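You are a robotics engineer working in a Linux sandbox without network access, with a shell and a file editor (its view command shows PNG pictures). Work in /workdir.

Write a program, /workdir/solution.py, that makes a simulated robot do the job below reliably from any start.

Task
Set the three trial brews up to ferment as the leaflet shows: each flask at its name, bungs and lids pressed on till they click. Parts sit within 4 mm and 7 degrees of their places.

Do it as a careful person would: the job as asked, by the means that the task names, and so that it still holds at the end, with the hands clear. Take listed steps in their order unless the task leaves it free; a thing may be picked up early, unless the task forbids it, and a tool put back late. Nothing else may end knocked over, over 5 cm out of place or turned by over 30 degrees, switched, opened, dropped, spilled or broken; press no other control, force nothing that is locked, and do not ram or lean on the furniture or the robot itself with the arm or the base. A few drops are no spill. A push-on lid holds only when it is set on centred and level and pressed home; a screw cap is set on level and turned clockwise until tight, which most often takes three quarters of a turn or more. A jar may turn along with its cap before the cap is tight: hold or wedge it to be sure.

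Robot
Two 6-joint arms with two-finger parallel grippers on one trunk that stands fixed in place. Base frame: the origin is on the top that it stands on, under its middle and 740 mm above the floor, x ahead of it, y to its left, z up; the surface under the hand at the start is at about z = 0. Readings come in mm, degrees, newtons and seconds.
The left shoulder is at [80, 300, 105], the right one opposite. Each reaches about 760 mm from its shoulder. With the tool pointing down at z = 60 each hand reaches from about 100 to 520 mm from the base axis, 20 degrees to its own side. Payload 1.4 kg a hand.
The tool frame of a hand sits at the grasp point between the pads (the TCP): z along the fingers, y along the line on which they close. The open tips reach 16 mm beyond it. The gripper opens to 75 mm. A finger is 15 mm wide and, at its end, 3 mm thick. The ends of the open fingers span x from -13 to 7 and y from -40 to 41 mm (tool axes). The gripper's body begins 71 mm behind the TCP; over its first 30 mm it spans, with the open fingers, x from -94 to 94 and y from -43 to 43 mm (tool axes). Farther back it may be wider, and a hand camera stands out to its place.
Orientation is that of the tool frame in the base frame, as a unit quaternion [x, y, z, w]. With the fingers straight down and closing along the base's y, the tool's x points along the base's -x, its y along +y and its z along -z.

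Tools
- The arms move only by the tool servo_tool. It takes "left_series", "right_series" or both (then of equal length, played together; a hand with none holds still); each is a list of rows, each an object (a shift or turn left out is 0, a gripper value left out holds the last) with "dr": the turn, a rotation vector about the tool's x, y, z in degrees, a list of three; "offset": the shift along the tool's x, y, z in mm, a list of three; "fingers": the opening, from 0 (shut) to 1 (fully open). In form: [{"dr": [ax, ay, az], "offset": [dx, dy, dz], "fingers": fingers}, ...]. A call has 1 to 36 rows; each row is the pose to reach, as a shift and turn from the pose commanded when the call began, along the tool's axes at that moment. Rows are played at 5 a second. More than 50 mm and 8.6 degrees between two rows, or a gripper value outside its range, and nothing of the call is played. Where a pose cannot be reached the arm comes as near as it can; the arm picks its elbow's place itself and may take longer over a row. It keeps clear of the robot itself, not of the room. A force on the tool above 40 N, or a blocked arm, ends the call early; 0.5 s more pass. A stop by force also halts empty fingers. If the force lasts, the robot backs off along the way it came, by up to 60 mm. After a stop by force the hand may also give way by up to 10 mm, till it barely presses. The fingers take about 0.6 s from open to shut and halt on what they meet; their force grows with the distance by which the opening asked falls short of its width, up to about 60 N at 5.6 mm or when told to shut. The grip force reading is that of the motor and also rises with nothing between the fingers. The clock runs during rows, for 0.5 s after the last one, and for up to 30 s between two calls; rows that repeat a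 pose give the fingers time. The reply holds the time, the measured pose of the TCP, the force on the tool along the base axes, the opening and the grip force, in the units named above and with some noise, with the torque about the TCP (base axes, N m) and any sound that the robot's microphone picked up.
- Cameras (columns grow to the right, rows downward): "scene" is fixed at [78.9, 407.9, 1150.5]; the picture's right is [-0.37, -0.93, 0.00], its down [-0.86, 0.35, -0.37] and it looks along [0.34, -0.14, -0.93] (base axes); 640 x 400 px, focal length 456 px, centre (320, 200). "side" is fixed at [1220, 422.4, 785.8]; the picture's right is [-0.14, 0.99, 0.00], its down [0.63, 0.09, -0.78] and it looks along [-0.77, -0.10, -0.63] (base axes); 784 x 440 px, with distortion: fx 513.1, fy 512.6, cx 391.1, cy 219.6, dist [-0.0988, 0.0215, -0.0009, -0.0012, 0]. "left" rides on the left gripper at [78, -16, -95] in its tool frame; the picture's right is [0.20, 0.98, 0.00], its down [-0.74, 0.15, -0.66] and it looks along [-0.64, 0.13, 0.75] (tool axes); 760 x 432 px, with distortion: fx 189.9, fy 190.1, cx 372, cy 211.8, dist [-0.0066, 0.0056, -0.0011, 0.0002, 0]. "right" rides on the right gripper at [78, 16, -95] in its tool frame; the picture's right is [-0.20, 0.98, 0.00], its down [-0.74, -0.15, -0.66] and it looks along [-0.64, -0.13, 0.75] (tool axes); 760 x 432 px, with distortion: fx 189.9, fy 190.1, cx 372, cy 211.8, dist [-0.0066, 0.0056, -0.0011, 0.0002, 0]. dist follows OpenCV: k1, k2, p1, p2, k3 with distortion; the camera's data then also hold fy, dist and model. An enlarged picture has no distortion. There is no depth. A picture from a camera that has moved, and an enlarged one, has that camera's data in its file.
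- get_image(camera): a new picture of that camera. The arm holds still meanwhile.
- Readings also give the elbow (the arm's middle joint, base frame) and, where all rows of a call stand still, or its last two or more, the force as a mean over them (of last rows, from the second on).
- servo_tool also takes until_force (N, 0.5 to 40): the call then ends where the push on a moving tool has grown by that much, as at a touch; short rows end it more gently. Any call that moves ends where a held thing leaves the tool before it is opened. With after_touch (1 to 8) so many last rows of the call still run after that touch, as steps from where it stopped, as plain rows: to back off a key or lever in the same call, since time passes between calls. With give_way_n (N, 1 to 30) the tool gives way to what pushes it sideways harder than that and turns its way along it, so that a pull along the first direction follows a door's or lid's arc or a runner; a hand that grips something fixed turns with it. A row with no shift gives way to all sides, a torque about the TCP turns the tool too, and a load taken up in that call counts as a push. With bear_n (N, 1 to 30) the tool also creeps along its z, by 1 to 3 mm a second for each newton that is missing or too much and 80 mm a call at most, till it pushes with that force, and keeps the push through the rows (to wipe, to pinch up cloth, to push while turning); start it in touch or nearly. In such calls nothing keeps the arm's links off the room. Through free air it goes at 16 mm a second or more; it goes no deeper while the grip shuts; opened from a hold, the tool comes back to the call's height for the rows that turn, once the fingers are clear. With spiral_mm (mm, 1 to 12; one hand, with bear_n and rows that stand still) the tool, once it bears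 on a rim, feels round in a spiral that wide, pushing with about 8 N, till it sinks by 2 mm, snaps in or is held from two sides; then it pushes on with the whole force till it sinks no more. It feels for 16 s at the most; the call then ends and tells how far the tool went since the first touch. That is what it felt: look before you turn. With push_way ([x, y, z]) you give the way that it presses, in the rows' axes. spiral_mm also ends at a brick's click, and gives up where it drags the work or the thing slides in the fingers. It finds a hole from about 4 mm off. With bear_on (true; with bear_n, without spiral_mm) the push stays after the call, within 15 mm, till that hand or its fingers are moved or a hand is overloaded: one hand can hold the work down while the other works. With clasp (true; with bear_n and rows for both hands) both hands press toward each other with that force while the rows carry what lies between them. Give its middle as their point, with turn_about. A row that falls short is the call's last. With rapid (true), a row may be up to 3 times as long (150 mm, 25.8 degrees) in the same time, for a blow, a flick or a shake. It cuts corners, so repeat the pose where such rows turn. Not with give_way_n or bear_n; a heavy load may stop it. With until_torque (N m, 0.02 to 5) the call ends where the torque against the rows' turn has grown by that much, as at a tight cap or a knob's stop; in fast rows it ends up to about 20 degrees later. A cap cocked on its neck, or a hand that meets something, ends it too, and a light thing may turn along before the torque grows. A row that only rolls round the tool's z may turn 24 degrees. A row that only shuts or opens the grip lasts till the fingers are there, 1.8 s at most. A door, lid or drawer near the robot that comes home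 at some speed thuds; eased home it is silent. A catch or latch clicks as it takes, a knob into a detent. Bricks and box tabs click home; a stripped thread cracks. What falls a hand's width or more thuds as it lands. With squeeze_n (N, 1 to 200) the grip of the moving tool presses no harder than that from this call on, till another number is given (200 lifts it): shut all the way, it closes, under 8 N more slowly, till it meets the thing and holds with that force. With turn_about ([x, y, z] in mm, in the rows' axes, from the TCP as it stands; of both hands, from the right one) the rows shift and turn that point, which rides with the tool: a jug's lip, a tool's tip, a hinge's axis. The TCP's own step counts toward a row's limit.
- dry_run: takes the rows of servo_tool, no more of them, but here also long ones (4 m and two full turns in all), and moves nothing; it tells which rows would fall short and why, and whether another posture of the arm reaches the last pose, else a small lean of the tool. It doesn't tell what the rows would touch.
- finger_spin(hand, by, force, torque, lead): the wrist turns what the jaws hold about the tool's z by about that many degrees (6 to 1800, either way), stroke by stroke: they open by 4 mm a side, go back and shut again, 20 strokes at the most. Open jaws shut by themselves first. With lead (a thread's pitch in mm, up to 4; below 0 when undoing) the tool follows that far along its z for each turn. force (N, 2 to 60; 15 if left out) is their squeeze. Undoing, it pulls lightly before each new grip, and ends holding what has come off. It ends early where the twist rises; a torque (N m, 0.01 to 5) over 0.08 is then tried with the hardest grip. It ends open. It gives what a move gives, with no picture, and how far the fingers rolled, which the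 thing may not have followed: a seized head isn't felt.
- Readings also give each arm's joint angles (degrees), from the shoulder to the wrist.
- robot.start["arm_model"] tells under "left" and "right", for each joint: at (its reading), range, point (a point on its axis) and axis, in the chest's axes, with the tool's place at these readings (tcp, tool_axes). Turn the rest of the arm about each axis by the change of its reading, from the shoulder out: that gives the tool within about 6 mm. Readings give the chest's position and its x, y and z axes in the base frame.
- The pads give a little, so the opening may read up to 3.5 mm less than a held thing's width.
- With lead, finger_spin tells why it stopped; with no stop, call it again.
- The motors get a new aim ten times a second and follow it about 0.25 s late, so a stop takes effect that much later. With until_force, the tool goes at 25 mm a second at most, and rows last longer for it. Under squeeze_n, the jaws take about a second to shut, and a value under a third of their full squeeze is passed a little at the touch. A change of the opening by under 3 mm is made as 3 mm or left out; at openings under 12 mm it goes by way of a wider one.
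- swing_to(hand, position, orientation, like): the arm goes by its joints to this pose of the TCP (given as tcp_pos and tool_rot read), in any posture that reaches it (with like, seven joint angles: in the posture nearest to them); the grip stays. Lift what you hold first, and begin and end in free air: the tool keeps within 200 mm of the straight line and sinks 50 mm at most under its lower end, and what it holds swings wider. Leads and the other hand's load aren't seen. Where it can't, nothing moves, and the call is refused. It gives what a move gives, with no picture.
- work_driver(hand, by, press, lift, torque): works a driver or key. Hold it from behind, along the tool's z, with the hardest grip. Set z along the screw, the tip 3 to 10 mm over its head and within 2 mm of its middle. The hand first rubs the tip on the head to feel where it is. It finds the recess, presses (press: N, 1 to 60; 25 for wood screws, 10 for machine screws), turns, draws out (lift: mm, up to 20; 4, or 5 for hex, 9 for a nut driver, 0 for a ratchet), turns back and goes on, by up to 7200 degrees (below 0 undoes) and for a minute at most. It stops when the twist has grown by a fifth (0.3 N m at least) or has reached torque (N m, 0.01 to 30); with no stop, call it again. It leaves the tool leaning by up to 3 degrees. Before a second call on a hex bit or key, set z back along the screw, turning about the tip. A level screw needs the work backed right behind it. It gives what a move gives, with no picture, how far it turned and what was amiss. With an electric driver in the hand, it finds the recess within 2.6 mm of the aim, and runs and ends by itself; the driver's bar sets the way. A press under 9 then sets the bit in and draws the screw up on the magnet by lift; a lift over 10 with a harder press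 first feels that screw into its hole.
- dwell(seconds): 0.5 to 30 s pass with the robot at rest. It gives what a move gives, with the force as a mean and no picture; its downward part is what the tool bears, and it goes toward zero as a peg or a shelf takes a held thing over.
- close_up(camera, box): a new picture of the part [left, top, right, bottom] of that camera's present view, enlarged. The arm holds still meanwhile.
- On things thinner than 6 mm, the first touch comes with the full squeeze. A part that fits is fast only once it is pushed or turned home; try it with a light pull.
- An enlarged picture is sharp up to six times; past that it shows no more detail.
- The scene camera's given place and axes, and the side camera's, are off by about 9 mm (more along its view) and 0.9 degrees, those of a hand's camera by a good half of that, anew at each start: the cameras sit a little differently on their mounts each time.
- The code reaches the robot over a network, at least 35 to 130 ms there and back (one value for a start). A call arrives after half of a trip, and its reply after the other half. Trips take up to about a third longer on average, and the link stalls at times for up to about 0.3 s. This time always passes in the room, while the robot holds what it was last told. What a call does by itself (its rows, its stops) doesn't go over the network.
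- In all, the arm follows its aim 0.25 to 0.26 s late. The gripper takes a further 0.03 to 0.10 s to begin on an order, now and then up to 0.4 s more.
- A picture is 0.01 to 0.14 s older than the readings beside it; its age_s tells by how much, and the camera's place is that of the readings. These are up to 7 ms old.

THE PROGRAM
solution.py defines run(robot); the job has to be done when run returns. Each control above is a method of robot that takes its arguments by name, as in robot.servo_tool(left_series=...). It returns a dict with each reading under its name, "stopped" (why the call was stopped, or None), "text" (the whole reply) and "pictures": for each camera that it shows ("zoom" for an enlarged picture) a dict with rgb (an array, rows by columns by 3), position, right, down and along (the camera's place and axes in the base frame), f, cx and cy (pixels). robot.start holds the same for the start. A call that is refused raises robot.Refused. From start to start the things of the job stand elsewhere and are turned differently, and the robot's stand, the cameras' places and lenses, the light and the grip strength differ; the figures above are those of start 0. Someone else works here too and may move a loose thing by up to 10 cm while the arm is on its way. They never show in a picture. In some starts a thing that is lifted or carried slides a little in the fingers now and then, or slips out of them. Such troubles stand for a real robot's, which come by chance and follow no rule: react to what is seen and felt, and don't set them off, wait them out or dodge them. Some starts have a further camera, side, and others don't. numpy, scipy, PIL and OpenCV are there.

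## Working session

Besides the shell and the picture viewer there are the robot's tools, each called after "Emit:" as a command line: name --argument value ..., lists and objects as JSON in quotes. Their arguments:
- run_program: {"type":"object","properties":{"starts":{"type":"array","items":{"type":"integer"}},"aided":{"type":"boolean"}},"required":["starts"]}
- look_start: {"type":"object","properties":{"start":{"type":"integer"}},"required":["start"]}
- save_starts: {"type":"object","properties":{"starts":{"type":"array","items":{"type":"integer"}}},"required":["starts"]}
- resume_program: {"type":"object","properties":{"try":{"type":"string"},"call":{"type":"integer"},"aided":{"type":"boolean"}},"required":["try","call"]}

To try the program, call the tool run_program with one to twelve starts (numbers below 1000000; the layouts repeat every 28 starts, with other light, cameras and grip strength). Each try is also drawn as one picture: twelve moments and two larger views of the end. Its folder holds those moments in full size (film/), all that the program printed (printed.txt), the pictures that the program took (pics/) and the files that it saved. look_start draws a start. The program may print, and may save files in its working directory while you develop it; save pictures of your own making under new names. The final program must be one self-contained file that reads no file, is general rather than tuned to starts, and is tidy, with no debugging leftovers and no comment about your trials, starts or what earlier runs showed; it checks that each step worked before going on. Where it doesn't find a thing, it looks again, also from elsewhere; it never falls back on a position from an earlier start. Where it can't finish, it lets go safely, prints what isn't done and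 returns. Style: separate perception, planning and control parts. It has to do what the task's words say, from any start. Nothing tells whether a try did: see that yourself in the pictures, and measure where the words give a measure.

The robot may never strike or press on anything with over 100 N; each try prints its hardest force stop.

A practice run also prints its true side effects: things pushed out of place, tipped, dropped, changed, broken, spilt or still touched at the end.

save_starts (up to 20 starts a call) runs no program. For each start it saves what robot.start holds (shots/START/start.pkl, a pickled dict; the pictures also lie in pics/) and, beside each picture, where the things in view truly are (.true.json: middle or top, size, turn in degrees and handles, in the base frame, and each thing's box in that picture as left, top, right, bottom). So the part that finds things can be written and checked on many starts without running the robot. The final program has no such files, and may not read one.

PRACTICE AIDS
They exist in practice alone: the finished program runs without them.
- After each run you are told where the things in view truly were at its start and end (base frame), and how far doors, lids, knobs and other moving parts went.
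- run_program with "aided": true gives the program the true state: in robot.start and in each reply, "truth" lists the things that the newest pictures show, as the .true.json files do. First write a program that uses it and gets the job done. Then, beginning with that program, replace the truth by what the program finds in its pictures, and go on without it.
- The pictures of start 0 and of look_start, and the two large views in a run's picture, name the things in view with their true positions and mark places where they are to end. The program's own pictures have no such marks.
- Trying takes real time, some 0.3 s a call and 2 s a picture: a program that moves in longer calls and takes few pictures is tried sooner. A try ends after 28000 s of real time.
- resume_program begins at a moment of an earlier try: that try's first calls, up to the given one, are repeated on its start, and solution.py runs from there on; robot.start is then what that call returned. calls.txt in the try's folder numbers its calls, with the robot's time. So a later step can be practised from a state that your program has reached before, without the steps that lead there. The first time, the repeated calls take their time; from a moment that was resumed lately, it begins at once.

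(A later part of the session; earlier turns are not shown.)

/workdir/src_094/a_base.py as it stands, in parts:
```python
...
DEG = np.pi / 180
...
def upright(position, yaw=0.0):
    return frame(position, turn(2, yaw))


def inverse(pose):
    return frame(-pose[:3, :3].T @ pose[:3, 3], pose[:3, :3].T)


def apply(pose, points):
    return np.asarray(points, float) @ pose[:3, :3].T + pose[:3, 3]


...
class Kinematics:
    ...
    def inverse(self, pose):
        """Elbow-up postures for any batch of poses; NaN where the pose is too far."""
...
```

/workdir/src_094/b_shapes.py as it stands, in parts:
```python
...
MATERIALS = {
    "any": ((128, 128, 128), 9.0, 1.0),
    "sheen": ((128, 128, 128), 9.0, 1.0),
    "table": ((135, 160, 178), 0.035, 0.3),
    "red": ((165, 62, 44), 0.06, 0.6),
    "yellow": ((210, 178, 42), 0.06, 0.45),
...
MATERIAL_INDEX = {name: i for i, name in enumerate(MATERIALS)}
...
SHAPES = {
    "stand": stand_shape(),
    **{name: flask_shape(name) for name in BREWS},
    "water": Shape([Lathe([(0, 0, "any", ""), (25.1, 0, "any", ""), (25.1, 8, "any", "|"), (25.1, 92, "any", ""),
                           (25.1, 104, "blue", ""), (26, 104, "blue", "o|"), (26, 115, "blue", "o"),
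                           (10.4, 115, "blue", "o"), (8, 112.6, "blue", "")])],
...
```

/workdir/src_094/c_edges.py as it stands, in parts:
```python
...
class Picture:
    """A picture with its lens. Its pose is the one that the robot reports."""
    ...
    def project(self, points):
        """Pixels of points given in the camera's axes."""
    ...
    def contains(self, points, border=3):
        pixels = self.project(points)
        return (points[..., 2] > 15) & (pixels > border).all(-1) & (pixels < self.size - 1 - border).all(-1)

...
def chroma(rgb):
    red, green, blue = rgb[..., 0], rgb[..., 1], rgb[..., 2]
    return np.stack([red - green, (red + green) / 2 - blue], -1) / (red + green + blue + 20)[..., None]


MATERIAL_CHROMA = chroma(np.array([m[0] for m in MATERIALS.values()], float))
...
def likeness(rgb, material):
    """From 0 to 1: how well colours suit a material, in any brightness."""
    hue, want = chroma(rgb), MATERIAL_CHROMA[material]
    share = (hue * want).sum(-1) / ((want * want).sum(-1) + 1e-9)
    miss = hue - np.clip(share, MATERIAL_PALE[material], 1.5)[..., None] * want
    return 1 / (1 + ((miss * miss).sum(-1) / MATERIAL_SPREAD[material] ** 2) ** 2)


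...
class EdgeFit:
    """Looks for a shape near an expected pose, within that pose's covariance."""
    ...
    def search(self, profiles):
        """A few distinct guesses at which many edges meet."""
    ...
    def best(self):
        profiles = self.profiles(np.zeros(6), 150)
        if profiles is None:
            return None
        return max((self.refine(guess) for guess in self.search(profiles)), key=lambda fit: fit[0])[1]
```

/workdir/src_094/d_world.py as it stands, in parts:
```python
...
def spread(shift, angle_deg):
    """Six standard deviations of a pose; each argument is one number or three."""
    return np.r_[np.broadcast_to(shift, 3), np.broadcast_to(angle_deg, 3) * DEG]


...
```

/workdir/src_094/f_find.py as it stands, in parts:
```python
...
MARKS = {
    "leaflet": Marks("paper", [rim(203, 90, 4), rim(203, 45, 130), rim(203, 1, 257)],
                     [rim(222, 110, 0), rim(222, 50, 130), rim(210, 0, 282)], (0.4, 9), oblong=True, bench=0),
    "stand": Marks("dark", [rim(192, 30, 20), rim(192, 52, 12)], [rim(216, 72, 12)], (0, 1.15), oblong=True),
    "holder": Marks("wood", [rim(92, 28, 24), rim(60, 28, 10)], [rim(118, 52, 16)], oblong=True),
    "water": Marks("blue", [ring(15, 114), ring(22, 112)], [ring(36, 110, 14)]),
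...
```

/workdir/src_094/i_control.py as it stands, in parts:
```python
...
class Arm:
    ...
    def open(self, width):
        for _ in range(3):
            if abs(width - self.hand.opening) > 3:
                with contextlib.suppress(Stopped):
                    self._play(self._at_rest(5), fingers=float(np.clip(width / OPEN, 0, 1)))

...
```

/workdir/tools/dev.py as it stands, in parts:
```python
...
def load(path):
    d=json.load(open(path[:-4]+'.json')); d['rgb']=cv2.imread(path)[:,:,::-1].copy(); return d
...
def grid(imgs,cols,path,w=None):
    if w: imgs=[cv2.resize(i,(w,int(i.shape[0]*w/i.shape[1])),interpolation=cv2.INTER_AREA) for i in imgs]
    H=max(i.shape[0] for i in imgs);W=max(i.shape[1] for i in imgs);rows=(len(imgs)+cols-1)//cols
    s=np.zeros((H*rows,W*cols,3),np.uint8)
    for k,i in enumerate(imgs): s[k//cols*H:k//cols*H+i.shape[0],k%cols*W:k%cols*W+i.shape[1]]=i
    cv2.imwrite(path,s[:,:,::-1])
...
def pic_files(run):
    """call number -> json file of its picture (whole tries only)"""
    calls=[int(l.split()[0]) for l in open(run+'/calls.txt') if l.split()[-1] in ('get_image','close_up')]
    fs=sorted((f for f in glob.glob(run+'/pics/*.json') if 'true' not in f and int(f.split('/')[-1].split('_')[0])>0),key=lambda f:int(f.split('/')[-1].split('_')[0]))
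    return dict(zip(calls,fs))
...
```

```bash
cd /workdir && cat > /tmp/h1.py <<'E'
exec(open('/workdir/tools/dev.py').read())
run='/workdir/runs/095_start273'
pf=pic_files(run)
print(pf[19],pf[42],pf[27],pf[29],pf[47])
grid([load(pf[n][:-5]+'.png')['rgb'] for n in (19,42,47,29)],2,'/tmp/h1.png',700)
E
python3 /tmp/h1.py; sed -n 80,200p runs/095_start273/log.txt | grep -v "fit tube"; cat src/b_shapes.py | grep -n -i -A14 "def holder\|holder" | head -80; cat src/c_edges.py
```

```text
/workdir/runs/095_start273/pics/021_zoom.json /workdir/runs/095_start273/pics/045_zoom.json /workdir/runs/095_start273/pics/029_zoom.json /workdir/runs/095_start273/pics/031_zoom.json /workdir/runs/095_start273/pics/050_zoom.json
 [73] fit float [152. 110.] (0.33, 63)
 [74] fit float [352. -20.] (0.14, 69)
 [75] fit cup [-133. -306.] (0.13, 105)
 [76] fit cup [ -83. -355.] (0.09, 103)
 missing ['float', 'cup', 'tube']
 [78] round left st pl ci gi wa 
 [79] round right pl wa 
 [79 t44] park L 1.92
 [80 t50] park R 1.22
 [83] fit float [408.  18.] (0.28, 68)
 [84] fit float [ 277. -100.] (0.14, 70)
 [85] fit float [337. -30.] (0.15, 68)
 [86] fit float [353. -17.] (0.14, 69)
 [87] fit float [269. -77.] (0.26, 68)
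 [88] fit cup [-134. -307.] (0.15, 104)
 [89] fit cup [ -84. -356.] (0.13, 38)
 missing ['float', 'cup', 'tube']
 [91] round left 
 [92] round right 
 [92 t54] park L 1.22
 [93 t58] park R -0.52
 [96] fit holder [350. -48.] (0.31, 99)
 [96] fit holder [350. -48.] (0.36, 100)
 [97] fit holder [145. 511.] (0.03, 56)
 [97] fit holder [145. 511.] (0.08, 14)
 [98] fit holder [500. 861.] (0.18, 87)
 [98] fit holder [500. 861.] (0.13, 111)
 [99] fit float [412.  21.] (0.29, 68)
 [100] fit float [ 277. -100.] (0.12, 68)
 [101] fit float [150. 111.] (0.34, 62)
 [102] fit float [390.  10.] (0.17, 67)
 [103] fit float [342. -25.] (0.17, 69)
 missing ['holder', 'float', 'cup', 'tube']
 [105] fit holder [377. -32.] (0.32, 95)
 [105] fit holder [377. -32.] (0.33, 94)
 [106] fit holder [235. 587.] (0.22, 104)
 [106] fit holder [235. 587.] (0.22, 107)
 [107] fit holder [354. 677.] (0.14, 111)
 [107] fit holder [354. 677.] (0.25, 109)
 [108] fit holder [169. 486.] (0.27, 80)
 [108] fit holder [169. 486.] (0.46, 29)
 [109] fit float [414. -41.] (0.26, 73)
 [110] fit float [439. -22.] (0.24, 73)
 [111] fit float [386. -61.] (0.13, 73)
 [112] fit float [343. -29.] (0.17, 73)
 [113] fit float [371.  -3.] (0.17, 73)
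 [114] fit cup [221. 570.] (0.08, 111)
 [115] fit cup [171. 521.] (0.19, 47)
 missing ['float', 'cup', 'tube']
 [118] fit cup [221. 570.] (0.0, 95)
 [119] fit cup [171. 521.] (0.0, 23)
 missing ['float', 'cup', 'tube']
 [122] fit float [151. 113.] (0.81, 73)
 [123] fit float [195. 163.] (0.83, 73)
 [124] fit cup [221. 570.] None
 [125] fit cup [171. 521.] None
 missing ['cup', 'tube']
 [126 t63] park L -0.52
 [127 t74] park R 0.52
 [130] fit cup [221. 570.] (0.01, 94)
 [131] fit cup [171. 521.] (0.01, 91)
330:    "holder": Shape([Block((200, 70, 32), "wood"),
331-                     Lathe([(0, 32, "wood", ""), (11, 32, "wood", "|"), (11, 70, "wood", "o"), (6, 70, "wood", "")],
332-                           TUBE_SEAT[:2])],
333-                    [box_hull((-100, -35, 0), (100, 35, 32)), round_hull([(11, 32), (11, 70)], TUBE_SEAT[:2])]),
334-    "tube": Shape([Pipe(4.8, TUBE_SPAN, 161, 16.5, 122),
335-                   Lathe([(0, 96, "white", ""), (3.2, 96, "white", "o|"), (4.8, 100, "white", "|"),
336-                          (4.8, 116, "white", ""), (8, 116, "white", "o|"), (8, 120, "white", "o"),
337-                          (4.8, 120, "white", "")], (TUBE_SPAN, 0))],
338-                  [round_hull([(5, 0), (5, 160)]), box_hull((-5, -5, 154), (TUBE_SPAN + 5, 5, 166)),
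339-                   round_hull([(5, 96), (8, 118), (5, 160)], (TUBE_SPAN, 0))]),
340-    "leaflet": leaflet_shape(),
341-}
342-TINTED_LID = lid_shape("olive")
343-
344-
# ======================================================================================
# PERCEPTION: fitting a shape's edges to a picture
# ======================================================================================

class Picture:
    """A picture with its lens. Its pose is the one that the robot reports."""

    def __init__(self, data, balance=np.ones(3)):
        self.rgb = np.asarray(data["rgb"], np.float32) * np.float32(balance)
        self.size = np.array(self.rgb.shape[1::-1])
        self.focal = np.array([data["f"], data.get("fy", data["f"])], float)
        self.centre = np.array([data["cx"], data["cy"]], float) - 0.5
        self.distortion = data.get("dist")
        axes = np.array([data["right"], data["down"], data["along"]], float).T
        self.pose = frame(data["position"], Rotation.from_matrix(axes).as_matrix())

    def project(self, points):
        """Pixels of points given in the camera's axes."""
        depth = np.maximum(points[..., 2], 1.0)
        x, y = np.clip(points[..., 0] / depth, -4, 4), np.clip(points[..., 1] / depth, -4, 4)
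        if self.distortion is not None:
            k1, k2, p1, p2, k3 = self.distortion
            r = np.minimum(x * x + y * y, 6.0)
            gain = 1 + r * (k1 + r * (k2 + r * k3))
            x, y = (x * gain + 2 * p1 * x * y + p2 * (r + 2 * x * x),
                    y * gain + 2 * p2 * x * y + p1 * (r + 2 * y * y))
        return np.stack([x, y], -1) * self.focal + self.centre

    def contains(self, points, border=3):
        pixels = self.project(points)
        return (points[..., 2] > 15) & (pixels > border).all(-1) & (pixels < self.size - 1 - border).all(-1)

    def colours(self, pixels, image=None):
        flat = np.float32(pixels).reshape(-1, pixels.shape[-2], 2)
        image = self.rgb if image is None else image
        rows = [cv2.remap(image, flat[i:i + 30000], None, cv2.INTER_LINEAR, borderMode=cv2.BORDER_REPLICATE)
                for i in range(0, len(flat), 30000)]
        return np.concatenate(rows).reshape(pixels.shape[:-1] + image.shape[2:])


def chroma(rgb):
    red, green, blue = rgb[..., 0], rgb[..., 1], rgb[..., 2]
    return np.stack([red - green, (red + green) / 2 - blue], -1) / (red + green + blue + 20)[..., None]


MATERIAL_CHROMA = chroma(np.array([m[0] for m in MATERIALS.values()], float))
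MATERIAL_SPREAD, MATERIAL_PALE = np.array([m[1:] for m in MATERIALS.values()]).T


def likeness(rgb, material):
    """From 0 to 1: how well colours suit a material, in any brightness."""
    hue, want = chroma(rgb), MATERIAL_CHROMA[material]
    share = (hue * want).sum(-1) / ((want * want).sum(-1) + 1e-9)
    miss = hue - np.clip(share, MATERIAL_PALE[material], 1.5)[..., None] * want
    return 1 / (1 + ((miss * miss).sum(-1) / MATERIAL_SPREAD[material] ** 2) ** 2)


class Profiles:
    """The edges that a picture has across each sample of an outline, and how the pose moves them."""

    def __init__(self, picture, outline, pose, spread, widest):
        """pose: the thing in the camera's axes; spread: a root of that pose's covariance."""
        points = apply(pose, outline.points)
        pixels = picture.project(points)
        slopes = np.stack([picture.project(points + 0.05 * axis) - pixels for axis in pose[:3, :3].T], -1) / 0.05
        tangents = unit(np.einsum("nij,nj->ni", slopes, outline.tangents))
        normals = tangents[:, ::-1] * (-1, 1)
        normals *= np.where(np.einsum("ni,nij,nj->n", normals, slopes, outline.inward) < 0, -1, 1)[:, None]
        shifts = np.einsum("ni,nij->nj", normals, slopes)
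        self.pixels, self.normals = pixels, normals
        self.jacobian = np.c_[shifts, np.cross(outline.points, shifts)]
        self.scale = np.median(np.linalg.norm(slopes, 2, axis=(1, 2)))       # pixels per mm
        self.sigma = np.linalg.norm(self.jacobian @ spread, axis=1)
        self.reach = int(np.clip(3.3 * np.percentile(self.sigma, 85) + 5, 6, widest))
        self.grain = float(np.clip(0.22 * self.scale, 0.7, 1.6))
        self._find_edges(picture, outline, tangents)

    def _find_edges(self, picture, outline, tangents):
        gap = int(round(2.2 * self.grain))
        steps = np.arange(-self.reach - gap, self.reach + gap + 1.0)
        lines = self.pixels[:, None] + steps[:, None] * self.normals[:, None]
        beside = np.linspace(-1, 1, 5) * np.clip(0.7 * self.scale, 1, 4)
        strips = np.mean([picture.colours(lines + b * tangents[:, None]) for b in beside], axis=0)
        slope = np.linalg.norm(gaussian_filter1d(strips, self.grain, axis=1, order=1), axis=2) * 2.5 * self.grain
        smooth = gaussian_filter1d(strips, 0.7 * self.grain, axis=1)
        inner, outer = smooth[:, 2 * gap:], smooth[:, :-2 * gap]
        count = slope.shape[1]
        left, middle, right = (slope[:, gap + k:count - gap + k] for k in (-1, 0, 1))
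        peak = (middle > left) & (middle >= right) & (middle > 3)
        self.offsets = steps[gap:-gap] + np.where(peak, (left - right) / (2 * (left - 2 * middle + right) - 1e-6), 0)
        own, other = outline.inner[:, None], outline.outer[:, None]
        suits = likeness(inner, own) * np.where(other == ANY, 1, 0.2 + 0.8 * likeness(outer, other))
        stands_out = np.where((other == ANY) & (MATERIAL_PALE[own] > 0.4) & (own != ANY),
                              1 - 0.75 * likeness(outer, own), 1)
        contrast = middle ** 2 / (middle ** 2 + np.where(own == ANY, 9.0, 12.0) ** 2)
        inside = ((lines[:, gap:-gap] > gap) & (lines[:, gap:-gap] < picture.size - 1 - gap)).all(-1)
        self.strength = peak * inside * contrast * suits * stands_out

    def scores(self, moves, width):
        """How well each row of edge shifts meets edges, judged at a width in pixels."""
        heat = np.zeros_like(self.strength)
        for k in range(-int(2.5 * width), int(2.5 * width) + 1):
            heat = np.maximum(heat, np.roll(self.strength, k, axis=1) * np.exp(-0.5 * (k / width) ** 2))
        heat[:, [0, -1]] = 0
        columns = np.clip(np.rint(moves).astype(int) + self.reach, 0, 2 * self.reach)
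        return np.log(0.15 + heat)[np.arange(len(heat)), columns].mean(1)

    def nearest(self, moves, width):
        """The best edge near each shifted sample: its offset and its weight."""
        weights = self.strength * np.exp(-0.5 * ((self.offsets - moves[:, None]) / width) ** 2)
        rows, best = np.arange(len(moves)), weights.argmax(1)
        return self.offsets[rows, best], weights[rows, best]


class Sighting:
    """A thing's pose in a camera's axes as the picture alone has it: pose, twist and information."""

    def __init__(self, pose, twist, information, quality, count):
        self.pose, self.twist, self.information = pose, twist, information
        self.quality, self.count = quality, count


class EdgeFit:
    """Looks for a shape near an expected pose, within that pose's covariance."""

    EVIDENCE = 40.0      # how many independent edge samples a thing is worth
    FEWEST = 14

    def __init__(self, picture, shape, expected, covariance, hidden, rng):
        """hidden(points) tells which points, in the camera's axes, lie behind something else."""
        self.picture, self.shape, self.expected, self.hidden, self.rng = picture, shape, expected, hidden, rng
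        values, vectors = np.linalg.eigh(covariance)
        self.spread = vectors * np.sqrt(np.maximum(values, 1e-12))

    def pose_at(self, guess):
        return self.expected @ twist_to_frame(self.spread @ guess)

    def profiles(self, guess, widest):
        pose = self.pose_at(guess)
        outline = self.shape.outline(inverse(pose)[:3, 3])
        outline = outline.pick(outline.seen & self.picture.contains(apply(pose, outline.points)))
        if len(outline.points) >= self.FEWEST:
            outline = outline.pick(~self.hidden(apply(pose, outline.points)))
        if len(outline.points) < self.FEWEST:
            return None
        return Profiles(self.picture, outline, pose, self.spread, widest)

    def search(self, profiles):
        """A few distinct guesses at which many edges meet."""
        effect = profiles.jacobian @ self.spread
        guesses = np.vstack([np.zeros(6), 1.3 * self.rng.standard_normal((3000, 6))])
        width = max(0.3 * np.median(profiles.sigma), profiles.grain)
        gram = effect.T @ effect / len(effect)
        while True:
            scores = self.EVIDENCE * profiles.scores(guesses @ effect.T, width) - 0.5 * (guesses ** 2).sum(1)
            leaders = self._distinct(guesses[np.argsort(-scores)[:300]], effect, width, 12)
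            if width <= profiles.grain:
                return self._distinct(leaders, effect, 3 * width, 4)
            scatter = np.linalg.cholesky(np.linalg.inv(3 * gram / width ** 2 + 3 * np.eye(6)))
            guesses = np.repeat(leaders, 120, axis=0)
            guesses = np.vstack([leaders, guesses + self.rng.standard_normal(guesses.shape) @ scatter.T])
            width = max(0.6 * width, profiles.grain)

    @staticmethod
    def _distinct(guesses, effect, apart, most):
        moves, kept = guesses @ effect.T, []
        free = np.ones(len(guesses), bool)
        while free.any() and len(kept) < most:
            kept.append(int(np.argmax(free)))
            free &= np.sqrt(((moves - moves[kept[-1]]) ** 2).mean(1)) > apart
        return guesses[kept]

    def refine(self, guess):
        """Pulls a guess onto the edges near it; gives its score and the sighting."""
        for widths in ((4, 3, 2), (2, 1.5, 1.2, 1.2)):
            profiles = self.profiles(guess, 16)
            if profiles is None:
                return -np.inf, None
            effect, origin = profiles.jacobian @ self.spread, guess
            noise = np.hypot(0.35, 0.12 * profiles.scale)
            for width in widths:
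                offsets, found = profiles.nearest(effect @ (guess - origin), width * profiles.grain)
                weights = found * min(1, self.EVIDENCE / max(found.sum(), 1)) / noise ** 2
                gram = (effect.T * weights) @ effect
                guess = np.linalg.solve(gram + np.eye(6), (effect.T * weights) @ offsets + gram @ origin)
        information = (profiles.jacobian.T * weights) @ profiles.jacobian
        twist = np.linalg.lstsq(information, (profiles.jacobian.T * weights) @ offsets, rcond=1e-9)[0]
        score = self.EVIDENCE * np.log(0.15 + found).mean() - 0.5 * guess @ guess
        return score, Sighting(self.pose_at(origin), twist, information, found.mean(), len(found))

    def best(self):
        profiles = self.profiles(np.zeros(6), 150)
        if profiles is None:
            return None
        return max((self.refine(guess) for guess in self.search(profiles)), key=lambda fit: fit[0])[1]
```

View /tmp/h1.png

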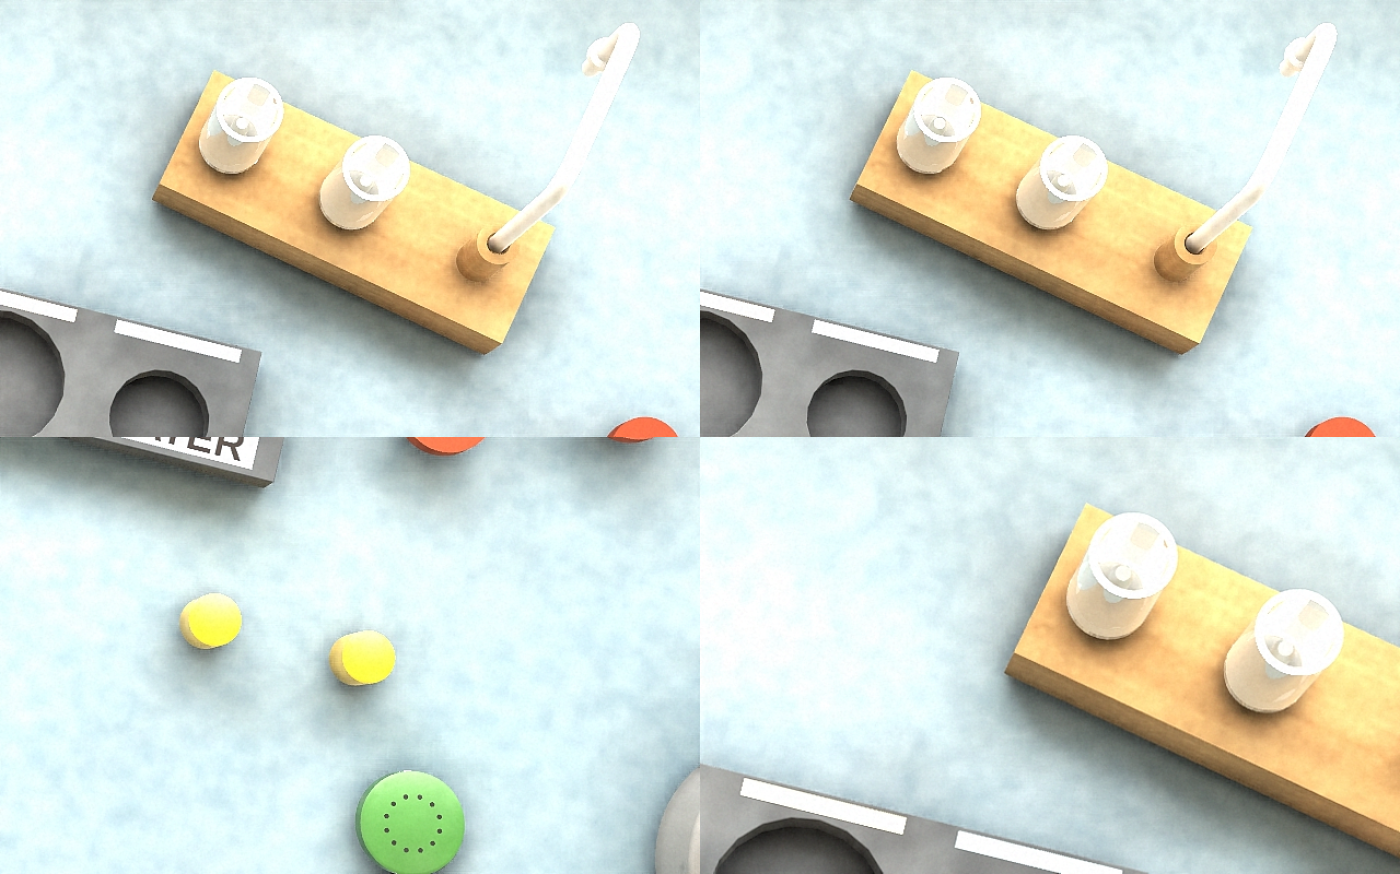

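```bash
cd /workdir && grep -n -A28 "^MATERIALS" src/b_shapes.py; cat src/e_eyes.py
```

```text
6:MATERIALS = {
7-    "any": ((128, 128, 128), 9.0, 1.0),
8-    "sheen": ((128, 128, 128), 9.0, 1.0),
9-    "table": ((135, 160, 178), 0.035, 0.3),
10-    "red": ((165, 62, 44), 0.06, 0.6),
11-    "yellow": ((210, 178, 42), 0.06, 0.45),
12-    "green": ((66, 138, 66), 0.06, 0.45),
13-    "olive": ((60, 84, 28), 0.07, 0.5),
14-    "blue": ((70, 108, 185), 0.05, 0.6),
15-    "cider": ((195, 128, 30), 0.06, 0.5),
16-    "plum": ((112, 32, 56), 0.07, 0.45),
17-    "ginger": ((192, 186, 138), 0.035, 0.5),
18-    "water": ((160, 192, 215), 0.04, 0.3),
19-    "paper": ((214, 208, 188), 0.035, 0.2),
20-    "white": ((179, 187, 191), 0.05, 0.0),
21-    "wood": ((178, 134, 76), 0.045, 0.6),
22-    "dark": ((78, 80, 84), 0.05, 0.0),
23-}
24-MATERIAL_INDEX = {name: i for i, name in enumerate(MATERIALS)}
25-ANY, SHEEN = MATERIAL_INDEX["any"], MATERIAL_INDEX["sheen"]
26-
27-
28-class Outline:
29-    """Samples of a thing's edges in its own axes.
30-
31-    Each has a point, a tangent, a direction into the face that is seen beside it, that face's
32-    material, the material on the other side (ANY for the background) and whether it is seen.
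33-    """
34-
# ======================================================================================
# PERCEPTION: taking pictures and reading things from them
# ======================================================================================

class Camera(Body):
    """A fixed camera, or one that rides on a hand."""

    def __init__(self, name, data, hand):
        self.lens = Picture(data)
        self.balance = np.ones(3)
        carrier = np.eye(4) if hand is None else hand.kinematics.forward(hand.read)
        super().__init__(name, inverse(carrier) @ self.lens.pose, hand)

    def sees(self, points):
        return self.lens.contains(apply(inverse(self.pose), points))

    def box_round(self, points, margin):
        """The part of the view that holds these points, with a margin in mm; None if it has none of them."""
        points = apply(inverse(self.pose), points)
        points = points[points[:, 2] > 15]
        if not self.lens.contains(points).any():
            return None
        pixels, pad = self.lens.project(points), margin * self.lens.focal / points[:, 2:]
        low, high = np.maximum((pixels - pad).min(0), 0), np.minimum((pixels + pad).max(0), self.lens.size)
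        half = np.maximum(high - low, self.lens.size / 6) / 2
        middle = np.clip((low + high) / 2, half, self.lens.size - half)
        return [int(v) for v in (*(middle - half), *(middle + half))]


class Group:
    """Several bodies as one shape, in the axes of the first."""

    def __init__(self, bodies, hidden):
        self.bodies, self.hidden = bodies, hidden
        self.poses = [inverse(bodies[0].pose) @ body.pose for body in bodies]

    def outline(self, eye):
        parts = []
        for body, pose in zip(self.bodies, self.poses):
            part = body.shape.outline(apply(inverse(pose), eye))
            part = part.pick(part.seen & ~self.hidden(body, apply(body.pose, part.points)))
            parts.append(Outline(apply(pose, part.points), part.tangents @ pose[:3, :3].T,
                                 part.inward @ pose[:3, :3].T, part.inner, part.outer, True))
        return Outline.join(parts)


class Eyes:
    """Takes pictures and feeds what they show into the world's filter."""

    GOOD = 0.42          # the share of a thing's edges that must be found
    PLAIN = 0.75         # the same for a sighting that counts, roughly, even where it doesn't agree well
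    # The same for a thing that is just where it is expected.
    ENOUGH = {"bung": 0.46, "float": 0.48, "lid": 0.35, "tube": 0.36, **dict.fromkeys(VESSELS, 0.32)}

    def __init__(self, link, world):
        self.link, self.world = link, world
        self.rng = np.random.default_rng(0)
        self.cameras = {}
        for name in link.start["pictures"]:
            hand, data = world.hands.get(name), link.call("get_image", camera=name)["pictures"][name]
            doubt = spread((3, 3, 6), 0.5) if hand else spread((6, 6, 12), 0.8)
            self.cameras[name] = world.add(Camera(name, data, hand), doubt)
        self.fixed = [camera for camera in self.cameras.values() if camera.parent is None]
        self.overhead = min(self.fixed, key=lambda camera: camera.pose[2, 2])

    def take(self, camera, box=None):
        if box is None:
            data = self.link.call("get_image", camera=camera.kind)["pictures"][camera.kind]
        else:
            data = self.link.call("close_up", camera=camera.kind, box=box)["pictures"]["zoom"]
        return Picture(data, camera.balance)

    # ---------------------------------------------------------------- what hides what

    def robot_parts(self, camera):
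        """The robot as hulls and balls, less what lies round this camera."""
        hulls, balls = list(MAST), []
        for hand in self.world.hands.values():
            pose = hand.pose
            hulls += [hull.moved(pose) for hull in finger_hulls(hand.opening) + [GRIPPER_BODY]]
            hulls += foot_hulls(hand.kinematics)
            balls.append(hand.balls(hand.posture))
            if camera.parent is not hand:
                own = camera_balls(hand.kinematics)
                balls.append(np.c_[apply(pose, own[:, :3]), own[:, 3]])
        return hulls, np.concatenate(balls)

    def hidden_test(self, camera, ignore=()):
        """A function that tells which points of a body the camera can't see for other things."""
        eye = camera.pose[:3, 3]
        robot_hulls, balls = self.robot_parts(camera)
        things = {thing: thing.hulls() for thing in self.world.things if thing not in ignore}
        margin = 0.5 if camera.parent else 3.0

        def hidden(body, points):
            length = np.linalg.norm(points - eye, axis=1)
            rays = (points - eye) / length[:, None]
            along = np.clip(rays @ (balls[:, :3] - eye).T, 0, length[:, None])
            out = (np.linalg.norm(eye + along[..., None] * rays[:, None] - balls[:, :3], axis=2) < balls[:, 3]).any(1)
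            for hull in robot_hulls:
                out |= hull.hides(points, eye, margin)
            floor = points[:, 2].min(initial=eye[2]) + 2.5
            for thing, hulls in things.items():
                touching = body is not None and (thing is body.parent or thing.parent is body)
                for hull in hulls:
                    if thing is not body and hull.corners[:, 2].max() > floor:
                        out |= hull.hides(points, eye, -0.3 if touching else 1.0)
            return out

        return hidden

    def in_view(self, camera, body, ignore=()):
        """The share of a body's edges that the camera would see now."""
        outline = body.shape.outline(apply(inverse(body.pose), camera.pose[:3, 3]))
        points = apply(body.pose, outline.points[outline.seen])
        return np.mean(camera.sees(points) & ~self.hidden_test(camera, ignore)(body, points)) if len(points) else 0

    # ---------------------------------------------------------------- measuring

    def sight(self, camera, picture, body, shape=None, slack=spread(0.4, 0.4)):
        """Fits a body to a picture, without believing it yet."""
        expected, _ = self.world.relation(body, camera)
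        covariance = self.world.doubt(body, camera) + np.diag(slack ** 2)
        test, pose = self.hidden_test(camera), camera.pose

        def hidden(points):
            return np.zeros(len(points), bool) if shape else test(body, apply(pose, points))

        fits = [EdgeFit(picture, looks, expected, covariance, hidden, self.rng).best()
                for looks in ([shape] if shape else body.looks)]
        return max(filter(None, fits), key=lambda fit: fit.quality, default=None)

    def believe(self, camera, body, sighting, floor=None):
        """Takes a sighting in, with the errors that a picture has beyond its noise."""
        middle = np.zeros(3) if body.shape is None else body.shape.middle
        ray = apply(inverse(sighting.pose), np.zeros(3)) - middle
        errors = np.diag((spread(0.15, 0.35) if floor is None else floor) ** 2)
        errors[:3, :3] += np.outer(ray, ray) * 0.003 ** 2
        about_middle = adjoint(frame(middle))
        errors = about_middle @ errors @ about_middle.T
        information = np.linalg.solve(np.eye(6) + sighting.information @ errors, sighting.information)
        return self.world.observe(body, camera, sighting.pose, information, sighting.twist, limit=6.5)

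    def measure(self, camera, picture, body):
        """Measures a body where it is thought to be, if it shows plainly."""
        sighting = self.sight(camera, picture, body)
        return sighting is not None and sighting.quality > 0.5 and self.believe(camera, body, sighting)

    def track(self, camera, picture, body):
        """Measures a body that may have shifted a little since it was last seen."""
        near = self.sight(camera, picture, body)
        far = self.sight(camera, picture, body, slack=np.maximum(body.slack, spread(2.5, 1)))
        known, enough = near.quality if near else 0, self.ENOUGH.get(body.kind, self.GOOD)
        best = far.quality if far else 0
        if body.held and body.parent is camera.parent and known < min(max(best - 0.08, 0.45), 0.6):
            if self._find_slid(camera, body, max(known + 0.08, best + 0.04, enough, self.GOOD)):
                return True
        # Under a lid, the inner wall of a clear cup can pass for the outline of one that stands farther off.
        lead = 0.18 if body.kind == "cup" and body.root.kind == "stand" else 0.08
        if known > max(enough, best - lead) and self.believe(camera, body, near):
            return True
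        if best < max(enough, self.GOOD):
            return False
        self.world.loosen(body, body.slack)
        if camera.parent is not None and not body.held:
            self.world.shake(camera.parent)
        return self.believe(camera, body, far) or (best > self.PLAIN and self.believe(camera, body, far, spread(1, 2)))

    def _find_slid(self, camera, body, least):
        """Looks whether a held thing has slid down between the pads, or swung about the line on which they close."""
        was, tool = body.local, body.parent.pose
        guesses = [frame(-depth * tool[2, :3] * (1, 0, 1), turn(1, angle * DEG)) @ was
                   for depth in (0, 8, 16, 24) for angle in (-14, 0, 14)]
        corners = np.concatenate([apply(tool @ guess, body.shape.corners) for guess in guesses])
        picture, fits = self.close_up(camera, [body], corners), []
        for body.local in guesses:
            fits.append(self.sight(camera, picture, body, slack=spread(3, 5)))
        body.local, best = was, max(filter(None, fits), key=lambda fit: fit.quality, default=None)
        if best is None or best.quality < least:
            return False
        self.world.reset(body, camera.local @ best.pose, body.parent, body.slack)
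        return self.believe(camera, body, best)

    def close_up(self, camera, bodies, points=None):
        """A picture that just holds these bodies, or these points on them."""
        if points is None:
            points = np.concatenate([apply(body.pose, body.shape.corners) for body in bodies])
        doubt = max(np.sqrt(np.diag(self.world.doubt(body, camera))[:3].max()) for body in bodies)
        box = camera.box_round(points, 5 + 2.5 * doubt)
        return None if box is None else self.take(camera, box)

    def look(self, camera, bodies):
        """Measures in one close-up those of the bodies that are in view; gives those that were seen."""
        bodies = [body for body in bodies if self.in_view(camera, body) > 0.15]
        picture = self.close_up(camera, bodies) if bodies else None
        return [body for body in bodies if picture is not None and self.track(camera, picture, body)]

    def look_round(self, camera, picture):
        """Measures the things that stand in the camera's whole view, which calibrates it and its arm."""
        eye = camera.pose[:3, 3]
        near = [thing for thing in self.world.things if thing.kind != "leaflet" and not thing.held
                and thing.shape.size / np.linalg.norm(apply(thing.pose, thing.shape.middle) - eye) > 0.1
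                and self.in_view(camera, thing) > 0.3]
        near.sort(key=lambda thing: -thing.shape.size)
        if near and np.diag(self.world.doubt(near[0], camera))[3:].max() > DEG ** 2:
            sighting = self.sight(camera, picture, near[0], Group(near, self.hidden_test(camera)))
            if sighting is None or sighting.quality < 0.35:
                return []
            self.believe(camera, near[0], sighting, spread(3, 0.7))
        return [thing for thing in near if self.measure(camera, picture, thing)]

    def sees_float(self, camera, cup):
        """Whether a float shows in a cup's mouth; None if the camera can't look in."""
        if not self.look(camera, [cup]):
            return None
        eye, top = apply(inverse(cup.pose), camera.pose[:3, 3]), FLOAT_SEAT[2] + SHAPES["float"].height
        points = np.vstack([ring(2, top), ring(5, top)])
        at_rim = points + (eye - points) * (cup.shape.height - top) / (eye[2] - top)
        points = apply(cup.pose, points[np.hypot(at_rim[:, 0], at_rim[:, 1]) < 12])
        lids = [thing for thing in self.world.things if thing.parent is cup]
        points = points[~self.hidden_test(camera, lids)(cup, points)]
        if len(points) < 5:
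            return None
        picture = self.close_up(camera, [cup])
        colours = picture.colours(picture.project(apply(inverse(camera.pose), points))[None])
        return bool(likeness(colours, MATERIAL_INDEX["yellow"]).mean() > 0.4)

    # ---------------------------------------------------------------- setting the cameras up

    def balance_colours(self, camera, picture):
        """Takes out the camera's colour cast, judging by the bench between the robot's feet and ahead."""
        points = self.rng.uniform((60, -350, 0), (560, 500, 0), (4000, 3))
        points = points[camera.sees(points)]
        points = points[~self.hidden_test(camera)(None, points)] if self.world.things else points
        if len(points) < 50:
            return
        colours = picture.colours(picture.project(apply(inverse(camera.pose), points))[None])[0]
        bench = np.array(MATERIALS["table"][0], float)
        miss = np.linalg.norm(chroma(colours) - chroma(bench), axis=1)
        colour = np.median(colours[miss <= np.percentile(miss, 40)], axis=0)
        for _ in range(3):
            colour = np.median(colours[np.linalg.norm(chroma(colours) - chroma(colour), axis=1) < 0.04], axis=0)
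        gain, most = bench / colour, 1.05 if camera.parent else 1.33          # from low down, the bench may glare
        camera.balance = camera.balance * np.clip(gain / gain.mean(), 1 / most, most)

    def find_fingers(self, camera):
        """Measures how a hand camera sits, from the open fingers in its picture."""
        hand, shape = camera.parent, open_fingers_shape()
        picture = self.take(camera, camera.box_round(apply(hand.pose, shape.corners), 10))
        expected, _ = self.world.relation(hand, camera)
        sighting = EdgeFit(picture, shape, expected, self.world.doubt(hand, camera),
                           lambda points: np.zeros(len(points), bool), self.rng).best()
        if sighting is not None and sighting.quality > 0.55:
            self.believe(camera, hand, sighting, spread(0.5, 0.8))
```

View /workdir/runs/095_start273/pics/019_scene.png

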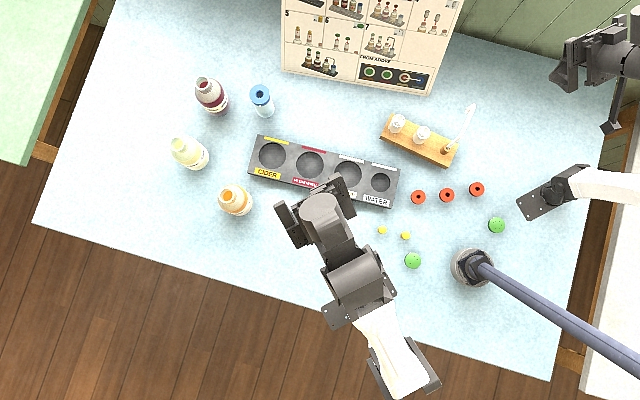

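```bash
cd /workdir && cat > /tmp/h2.py <<'E'
exec(open('/workdir/tools/dev.py').read())
import re,os
def bal(path):
    d=load(path); p=Picture(d)
    rng=np.random.default_rng(0)
    points = rng.uniform((60, -350, 0), (560, 500, 0), (4000, 3))
    P=apply(inverse(p.pose),points); P=P[p.contains(P)]
    colours=p.colours(p.project(P)[None])[0]
    bench = np.array(MATERIALS["table"][0], float)
    miss = np.linalg.norm(chroma(colours) - chroma(bench), axis=1)
    colour = np.median(colours[miss <= np.percentile(miss, 40)], axis=0)
    for _ in range(3):
        colour = np.median(colours[np.linalg.norm(chroma(colours) - chroma(colour), axis=1) < 0.04], axis=0)
    g=bench/colour
    return colour,np.clip(g/g.mean(),1/1.33,1.33)
seen={}
for r in sorted(glob.glob('runs/0[7-9]*_start*')):
    s=int(r.split('start')[1]); f=r+'/pics/000_scene.png'
    if s in seen or not os.path.exists(f): continue
    c,g=bal(f); seen[s]=(c,g,r)
for s,(c,g,r) in sorted(seen.items(),key=lambda x:-x[1][0][2])[:25]: print(s,c,g,r)
print(len(seen))
c,g,_=seen[273]
p=load('runs/095_start273/pics/021_zoom.png')['rgb']; print(p.shape)
sc=p.shape[1]/700
for name,(x,y),m in [('top',(440,230),'wood'),('top',(300,130),'wood'),('top',(490,310),'wood'),('top',(190,170),'wood'),('side',(330,270),'wood'),('bench',(80,100),'table')]:
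    col=p[int(y*sc)-3:int(y*sc)+4,int(x*sc)-3:int(x*sc)+4].reshape(-1,3).mean(0)
    print(name,col,chroma(col)*100,chroma(col*g)*100,MATERIAL_CHROMA[MATERIAL_INDEX[m]]*100,likeness(col,MATERIAL_INDEX[m]),likeness(col*g,MATERIAL_INDEX[m]))
p=load('runs/095_start273/pics/050_zoom.png')['rgb']
for name,(x,y),m in [('top',(213,190),'yellow'),('top',(213,170),'yellow'),('top',(213,160),'yellow'),('side',(186,185),'yellow')]:
    col=p[int(y*sc)-2:int(y*sc)+3,int(x*sc)-2:int(x*sc)+3].reshape(-1,3).mean(0)
    print(name,col,chroma(col)*100,chroma(col*g)*100,MATERIAL_CHROMA[MATERIAL_INDEX[m]]*100,likeness(col,MATERIAL_INDEX[m]),likeness(col*g,MATERIAL_INDEX[m]))
E
python3 /tmp/h2.py
```

```text
273 [220.12 242.25 244.61] [0.92 0.99 1.09] runs/094_start273
268 [173.24 197.27 212.03] [0.96 1.   1.04] runs/094_start268
216 [151.39 175.61 189.95] [0.98 1.   1.03] runs/085_start216
225 [168.47 184.35 189.02] [0.92 1.   1.08] runs/086_start225
229 [131.49 166.91 184.16] [1.04 0.97 0.98] runs/087_start229
264 [140.22 169.95 182.37] [1.   0.98 1.02] runs/094_start264
202 [141.81 168.52 181.8 ] [0.99 0.99 1.02] runs/084_start202
207 [151.68 174.06 177.09] [0.95 0.98 1.07] runs/084_start207
79 [154.58 170.84 176.56] [0.93 1.   1.07] runs/071_start79
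187 [163.6  171.93 174.56] [0.89 1.01 1.1 ] runs/083_start187
80 [150.07 165.58 172.45] [0.93 1.   1.07] runs/071_start80
214 [141.54 161.4  171.21] [0.96 1.   1.04] runs/085_start214
232 [135.19 159.11 171.12] [0.98 0.99 1.03] runs/086_start232
105 [126.06 152.39 170.97] [1.02 1.   0.99] runs/077_start105
125 [146.93 166.62 170.9 ] [0.94 0.99 1.07] runs/081_start125
211 [127.62 157.05 170.65] [1.02 0.98 1.  ] runs/084_start211
204 [151.79 169.28 170.58] [0.93 0.99 1.09] runs/084_start204
221 [126.68 153.05 170.37] [1.01 0.99 0.99] runs/085_start221
110 [132.25 156.26 168.7 ] [0.99 0.99 1.02] runs/077_start110
84 [140.2  161.81 168.17] [0.96 0.99 1.05] runs/075_start84
138 [144.91 163.91 167.71] [0.94 0.99 1.07] runs/083_start138
263 [159.86 170.31 167.62] [0.89 0.99 1.12] runs/094_start263
257 [131.17 153.25 167.62] [0.98 1.   1.02] runs/090_start257
235 [145.34 164.69 166.93] [0.94 0.98 1.08] runs/087_start235
158 [131.05 154.17 166.15] [0.98 0.99 1.02] runs/083_start158
131
(400, 640, 3)
top [253.98 226.49 147.14] [ 4.24 14.37] [ 1.45 10.71] [10.78 19.61] 0.7947273899412702 0.3718000340370838
top [254.08 239.08 155.31] [ 2.24 13.65] [-0.47  9.96] [10.78 19.61] 0.4715819848295795 0.13409990406730873
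top [253.9  213.37 140.61] [ 6.46 14.82] [ 3.59 11.16] [10.78 19.61] 0.988325779510378 0.8445920870344386
top [238.76 183.55 119.53] [ 9.83 16.31] [ 6.85 12.73] [10.78 19.61] 0.9992272750598481 0.999999166766351
side [148.06 117.12  75.9 ] [ 8.57 15.7 ] [ 5.68 12.19] [10.78 19.61] 0.9999999705844886 0.9984328683878049
bench [229.45 251.8  253.14] [-2.96 -1.66] [-5.07 -6.08] [-5.07 -6.19] 0.9845449262162623 0.9999998809982336
top [254.28 253.44  93.84] [ 0.14 25.74] [-2.83 23.06] [ 7.11 33.78] 0.6443755993219668 0.2888574652406137
top [254.36 254.68 168.2 ] [-0.05 12.38] [-2.66  8.63] [ 7.11 33.78] 0.7913226183375197 0.17778985957183768
top [253.52 254.   210.44] [-0.07  5.87] [-2.51  1.73] [ 7.11 33.78] 0.11953221109041548 0.027534660716378084
side [236.88 218.24 134.6 ] [ 3.06 15.25] [ 0.28 11.67] [ 7.11 33.78] 0.9999996161872388 0.7466185064975971
```

```bash
cd /workdir && cat > /tmp/h3.py <<'E'
exec(open('/workdir/tools/dev.py').read())
run='/workdir/runs/095_start273'
pf=pic_files(run)
def unclip(rgb,k):
    rgb=np.array(rgb,np.float32); red,green,blue=np.moveaxis(rgb,-1,0)
    red+=np.clip((red-240)/12,0,1)*np.maximum(green+k*(green-blue)-red,0)
    return rgb
cases=[(18,'stand',(402,210),None),(19,'holder',(354,-49),None),(42,'holder',(352,-48),None),(105,'holder',(377,-32),None),(47,'float',(152,111),0),(29,'float',(409,19),0),(30,'float',(278,-100),0),(22,'bung',(195,-42),0),(25,'lid',(61,-123),0),(32,'water',(631,283),0),(34,'plum',(715,387),0),(35,'cider',(442,459),0),(38,'ginger',(610,505),0)]
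rng=np.random.default_rng(0)
yaws={}
for n,kind,xy,yaw in cases:
    out=[]
    for k,g in ((None,(.92,.99,1.09)),(.5,(.92,.99,1.09)),(.5,(.952,.99,1.05)),(.7,(.952,.99,1.05)),(.5,(1,1,1))):
        d=load(pf[n][:-5]+'.png')
        if k: d['rgb']=unclip(d['rgb'],k)
        p=Picture(d,np.array(g)); slack=4+.1*MARKS[kind].radius
        ys=[0] if yaw==0 else [yaws[kind]] if kind in yaws else np.arange(0,360,15)*DEG
        fs=[(EdgeFit(p,SHAPES[kind],inverse(p.pose)@upright((*xy,0),y),np.diag(spread((slack,slack,10),(1.2,1.2,5))**2),lambda P:np.zeros(len(P),bool),rng).best(),y) for y in ys]
        f,y=max((f for f in fs if f[0]),key=lambda f:f[0].quality); yaws[kind]=y
        out.append('%.2f'%f.quality)
    print(n,kind,round(y/DEG),out,flush=True)
E
time python3 /tmp/h3.py; sed -n 1,400p runs/095_start273/log.txt | grep -n "fit holder" | awk '{print}' | tail -5; grep -h "fit holder" runs/0[89]*/log.txt | python3 -c "
import sys,re
import numpy as np
v=[tuple(map(float,m.groups())) for l in sys.stdin for m in [re.search(r'\(([\d.]+), (\d+)\)',l)] if m]
v=np.array(v); g=v[v[:,0]>.42]
print(len(v),len(g)); print(sorted(g[:,1])[:30]); print(sorted(g[:,0])[:30])"
```

```text
18 stand 240 ['0.51', '0.61', '0.41', '0.69', '0.38']
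19 holder 210 ['0.34', '0.43', '0.51', '0.52', '0.52']
42 holder 210 ['0.36', '0.44', '0.50', '0.53', '0.52']
105 holder 210 ['0.33', '0.25', '0.27', '0.27', '0.26']
47 float 0 ['0.32', '0.65', '0.63', '0.45', '0.51']
29 float 0 ['0.31', '0.29', '0.33', '0.33', '0.34']
30 float 0 ['0.15', '0.14', '0.16', '0.15', '0.15']
22 bung 0 ['0.90', '0.91', '0.89', '0.90', '0.88']
25 lid 0 ['0.90', '0.91', '0.88', '0.88', '0.71']
32 water 0 ['0.78', '0.78', '0.72', '0.71', '0.50']
34 plum 0 ['0.67', '0.68', '0.71', '0.71', '0.73']
35 cider 0 ['0.67', '0.68', '0.65', '0.66', '0.62']
38 ginger 0 ['0.53', '0.55', '0.58', '0.58', '0.59']
140: [106] fit holder [235. 587.] (0.22, 107)
141: [107] fit holder [354. 677.] (0.14, 111)
142: [107] fit holder [354. 677.] (0.25, 109)
143: [108] fit holder [169. 486.] (0.27, 80)
144: [108] fit holder [169. 486.] (0.46, 29)
182 89
[np.float64(23.0), np.float64(29.0), np.float64(74.0), np.float64(74.0), np.float64(74.0), np.float64(74.0), np.float64(75.0), np.float64(75.0), np.float64(75.0), np.float64(75.0), np.float64(75.0), np.float64(76.0), np.float64(76.0), np.float64(77.0), np.float64(78.0), np.float64(81.0), np.float64(82.0), np.float64(86.0), np.float64(86.0), np.float64(86.0), np.float64(86.0), np.float64(87.0), np.float64(87.0), np.float64(93.0), np.float64(94.0), np.float64(95.0), np.float64(95.0), np.float64(95.0), np.float64(95.0), np.float64(96.0)]
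[np.float64(0.43), np.float64(0.43), np.float64(0.43), np.float64(0.43), np.float64(0.44), np.float64(0.44), np.float64(0.44), np.float64(0.44), np.float64(0.44), np.float64(0.44), np.float64(0.44), np.float64(0.45), np.float64(0.45), np.float64(0.45), np.float64(0.45), np.float64(0.45), np.float64(0.45), np.float64(0.45), np.float64(0.45), np.float64(0.46), np.float64(0.46), np.float64(0.46), np.float64(0.46), np.float64(0.46), np.float64(0.47), np.float64(0.47), np.float64(0.47), np.float64(0.47), np.float64(0.47), np.float64(0.48)]
real	0m8.832s
user	0m16.466s
sys	0m0.301s
```

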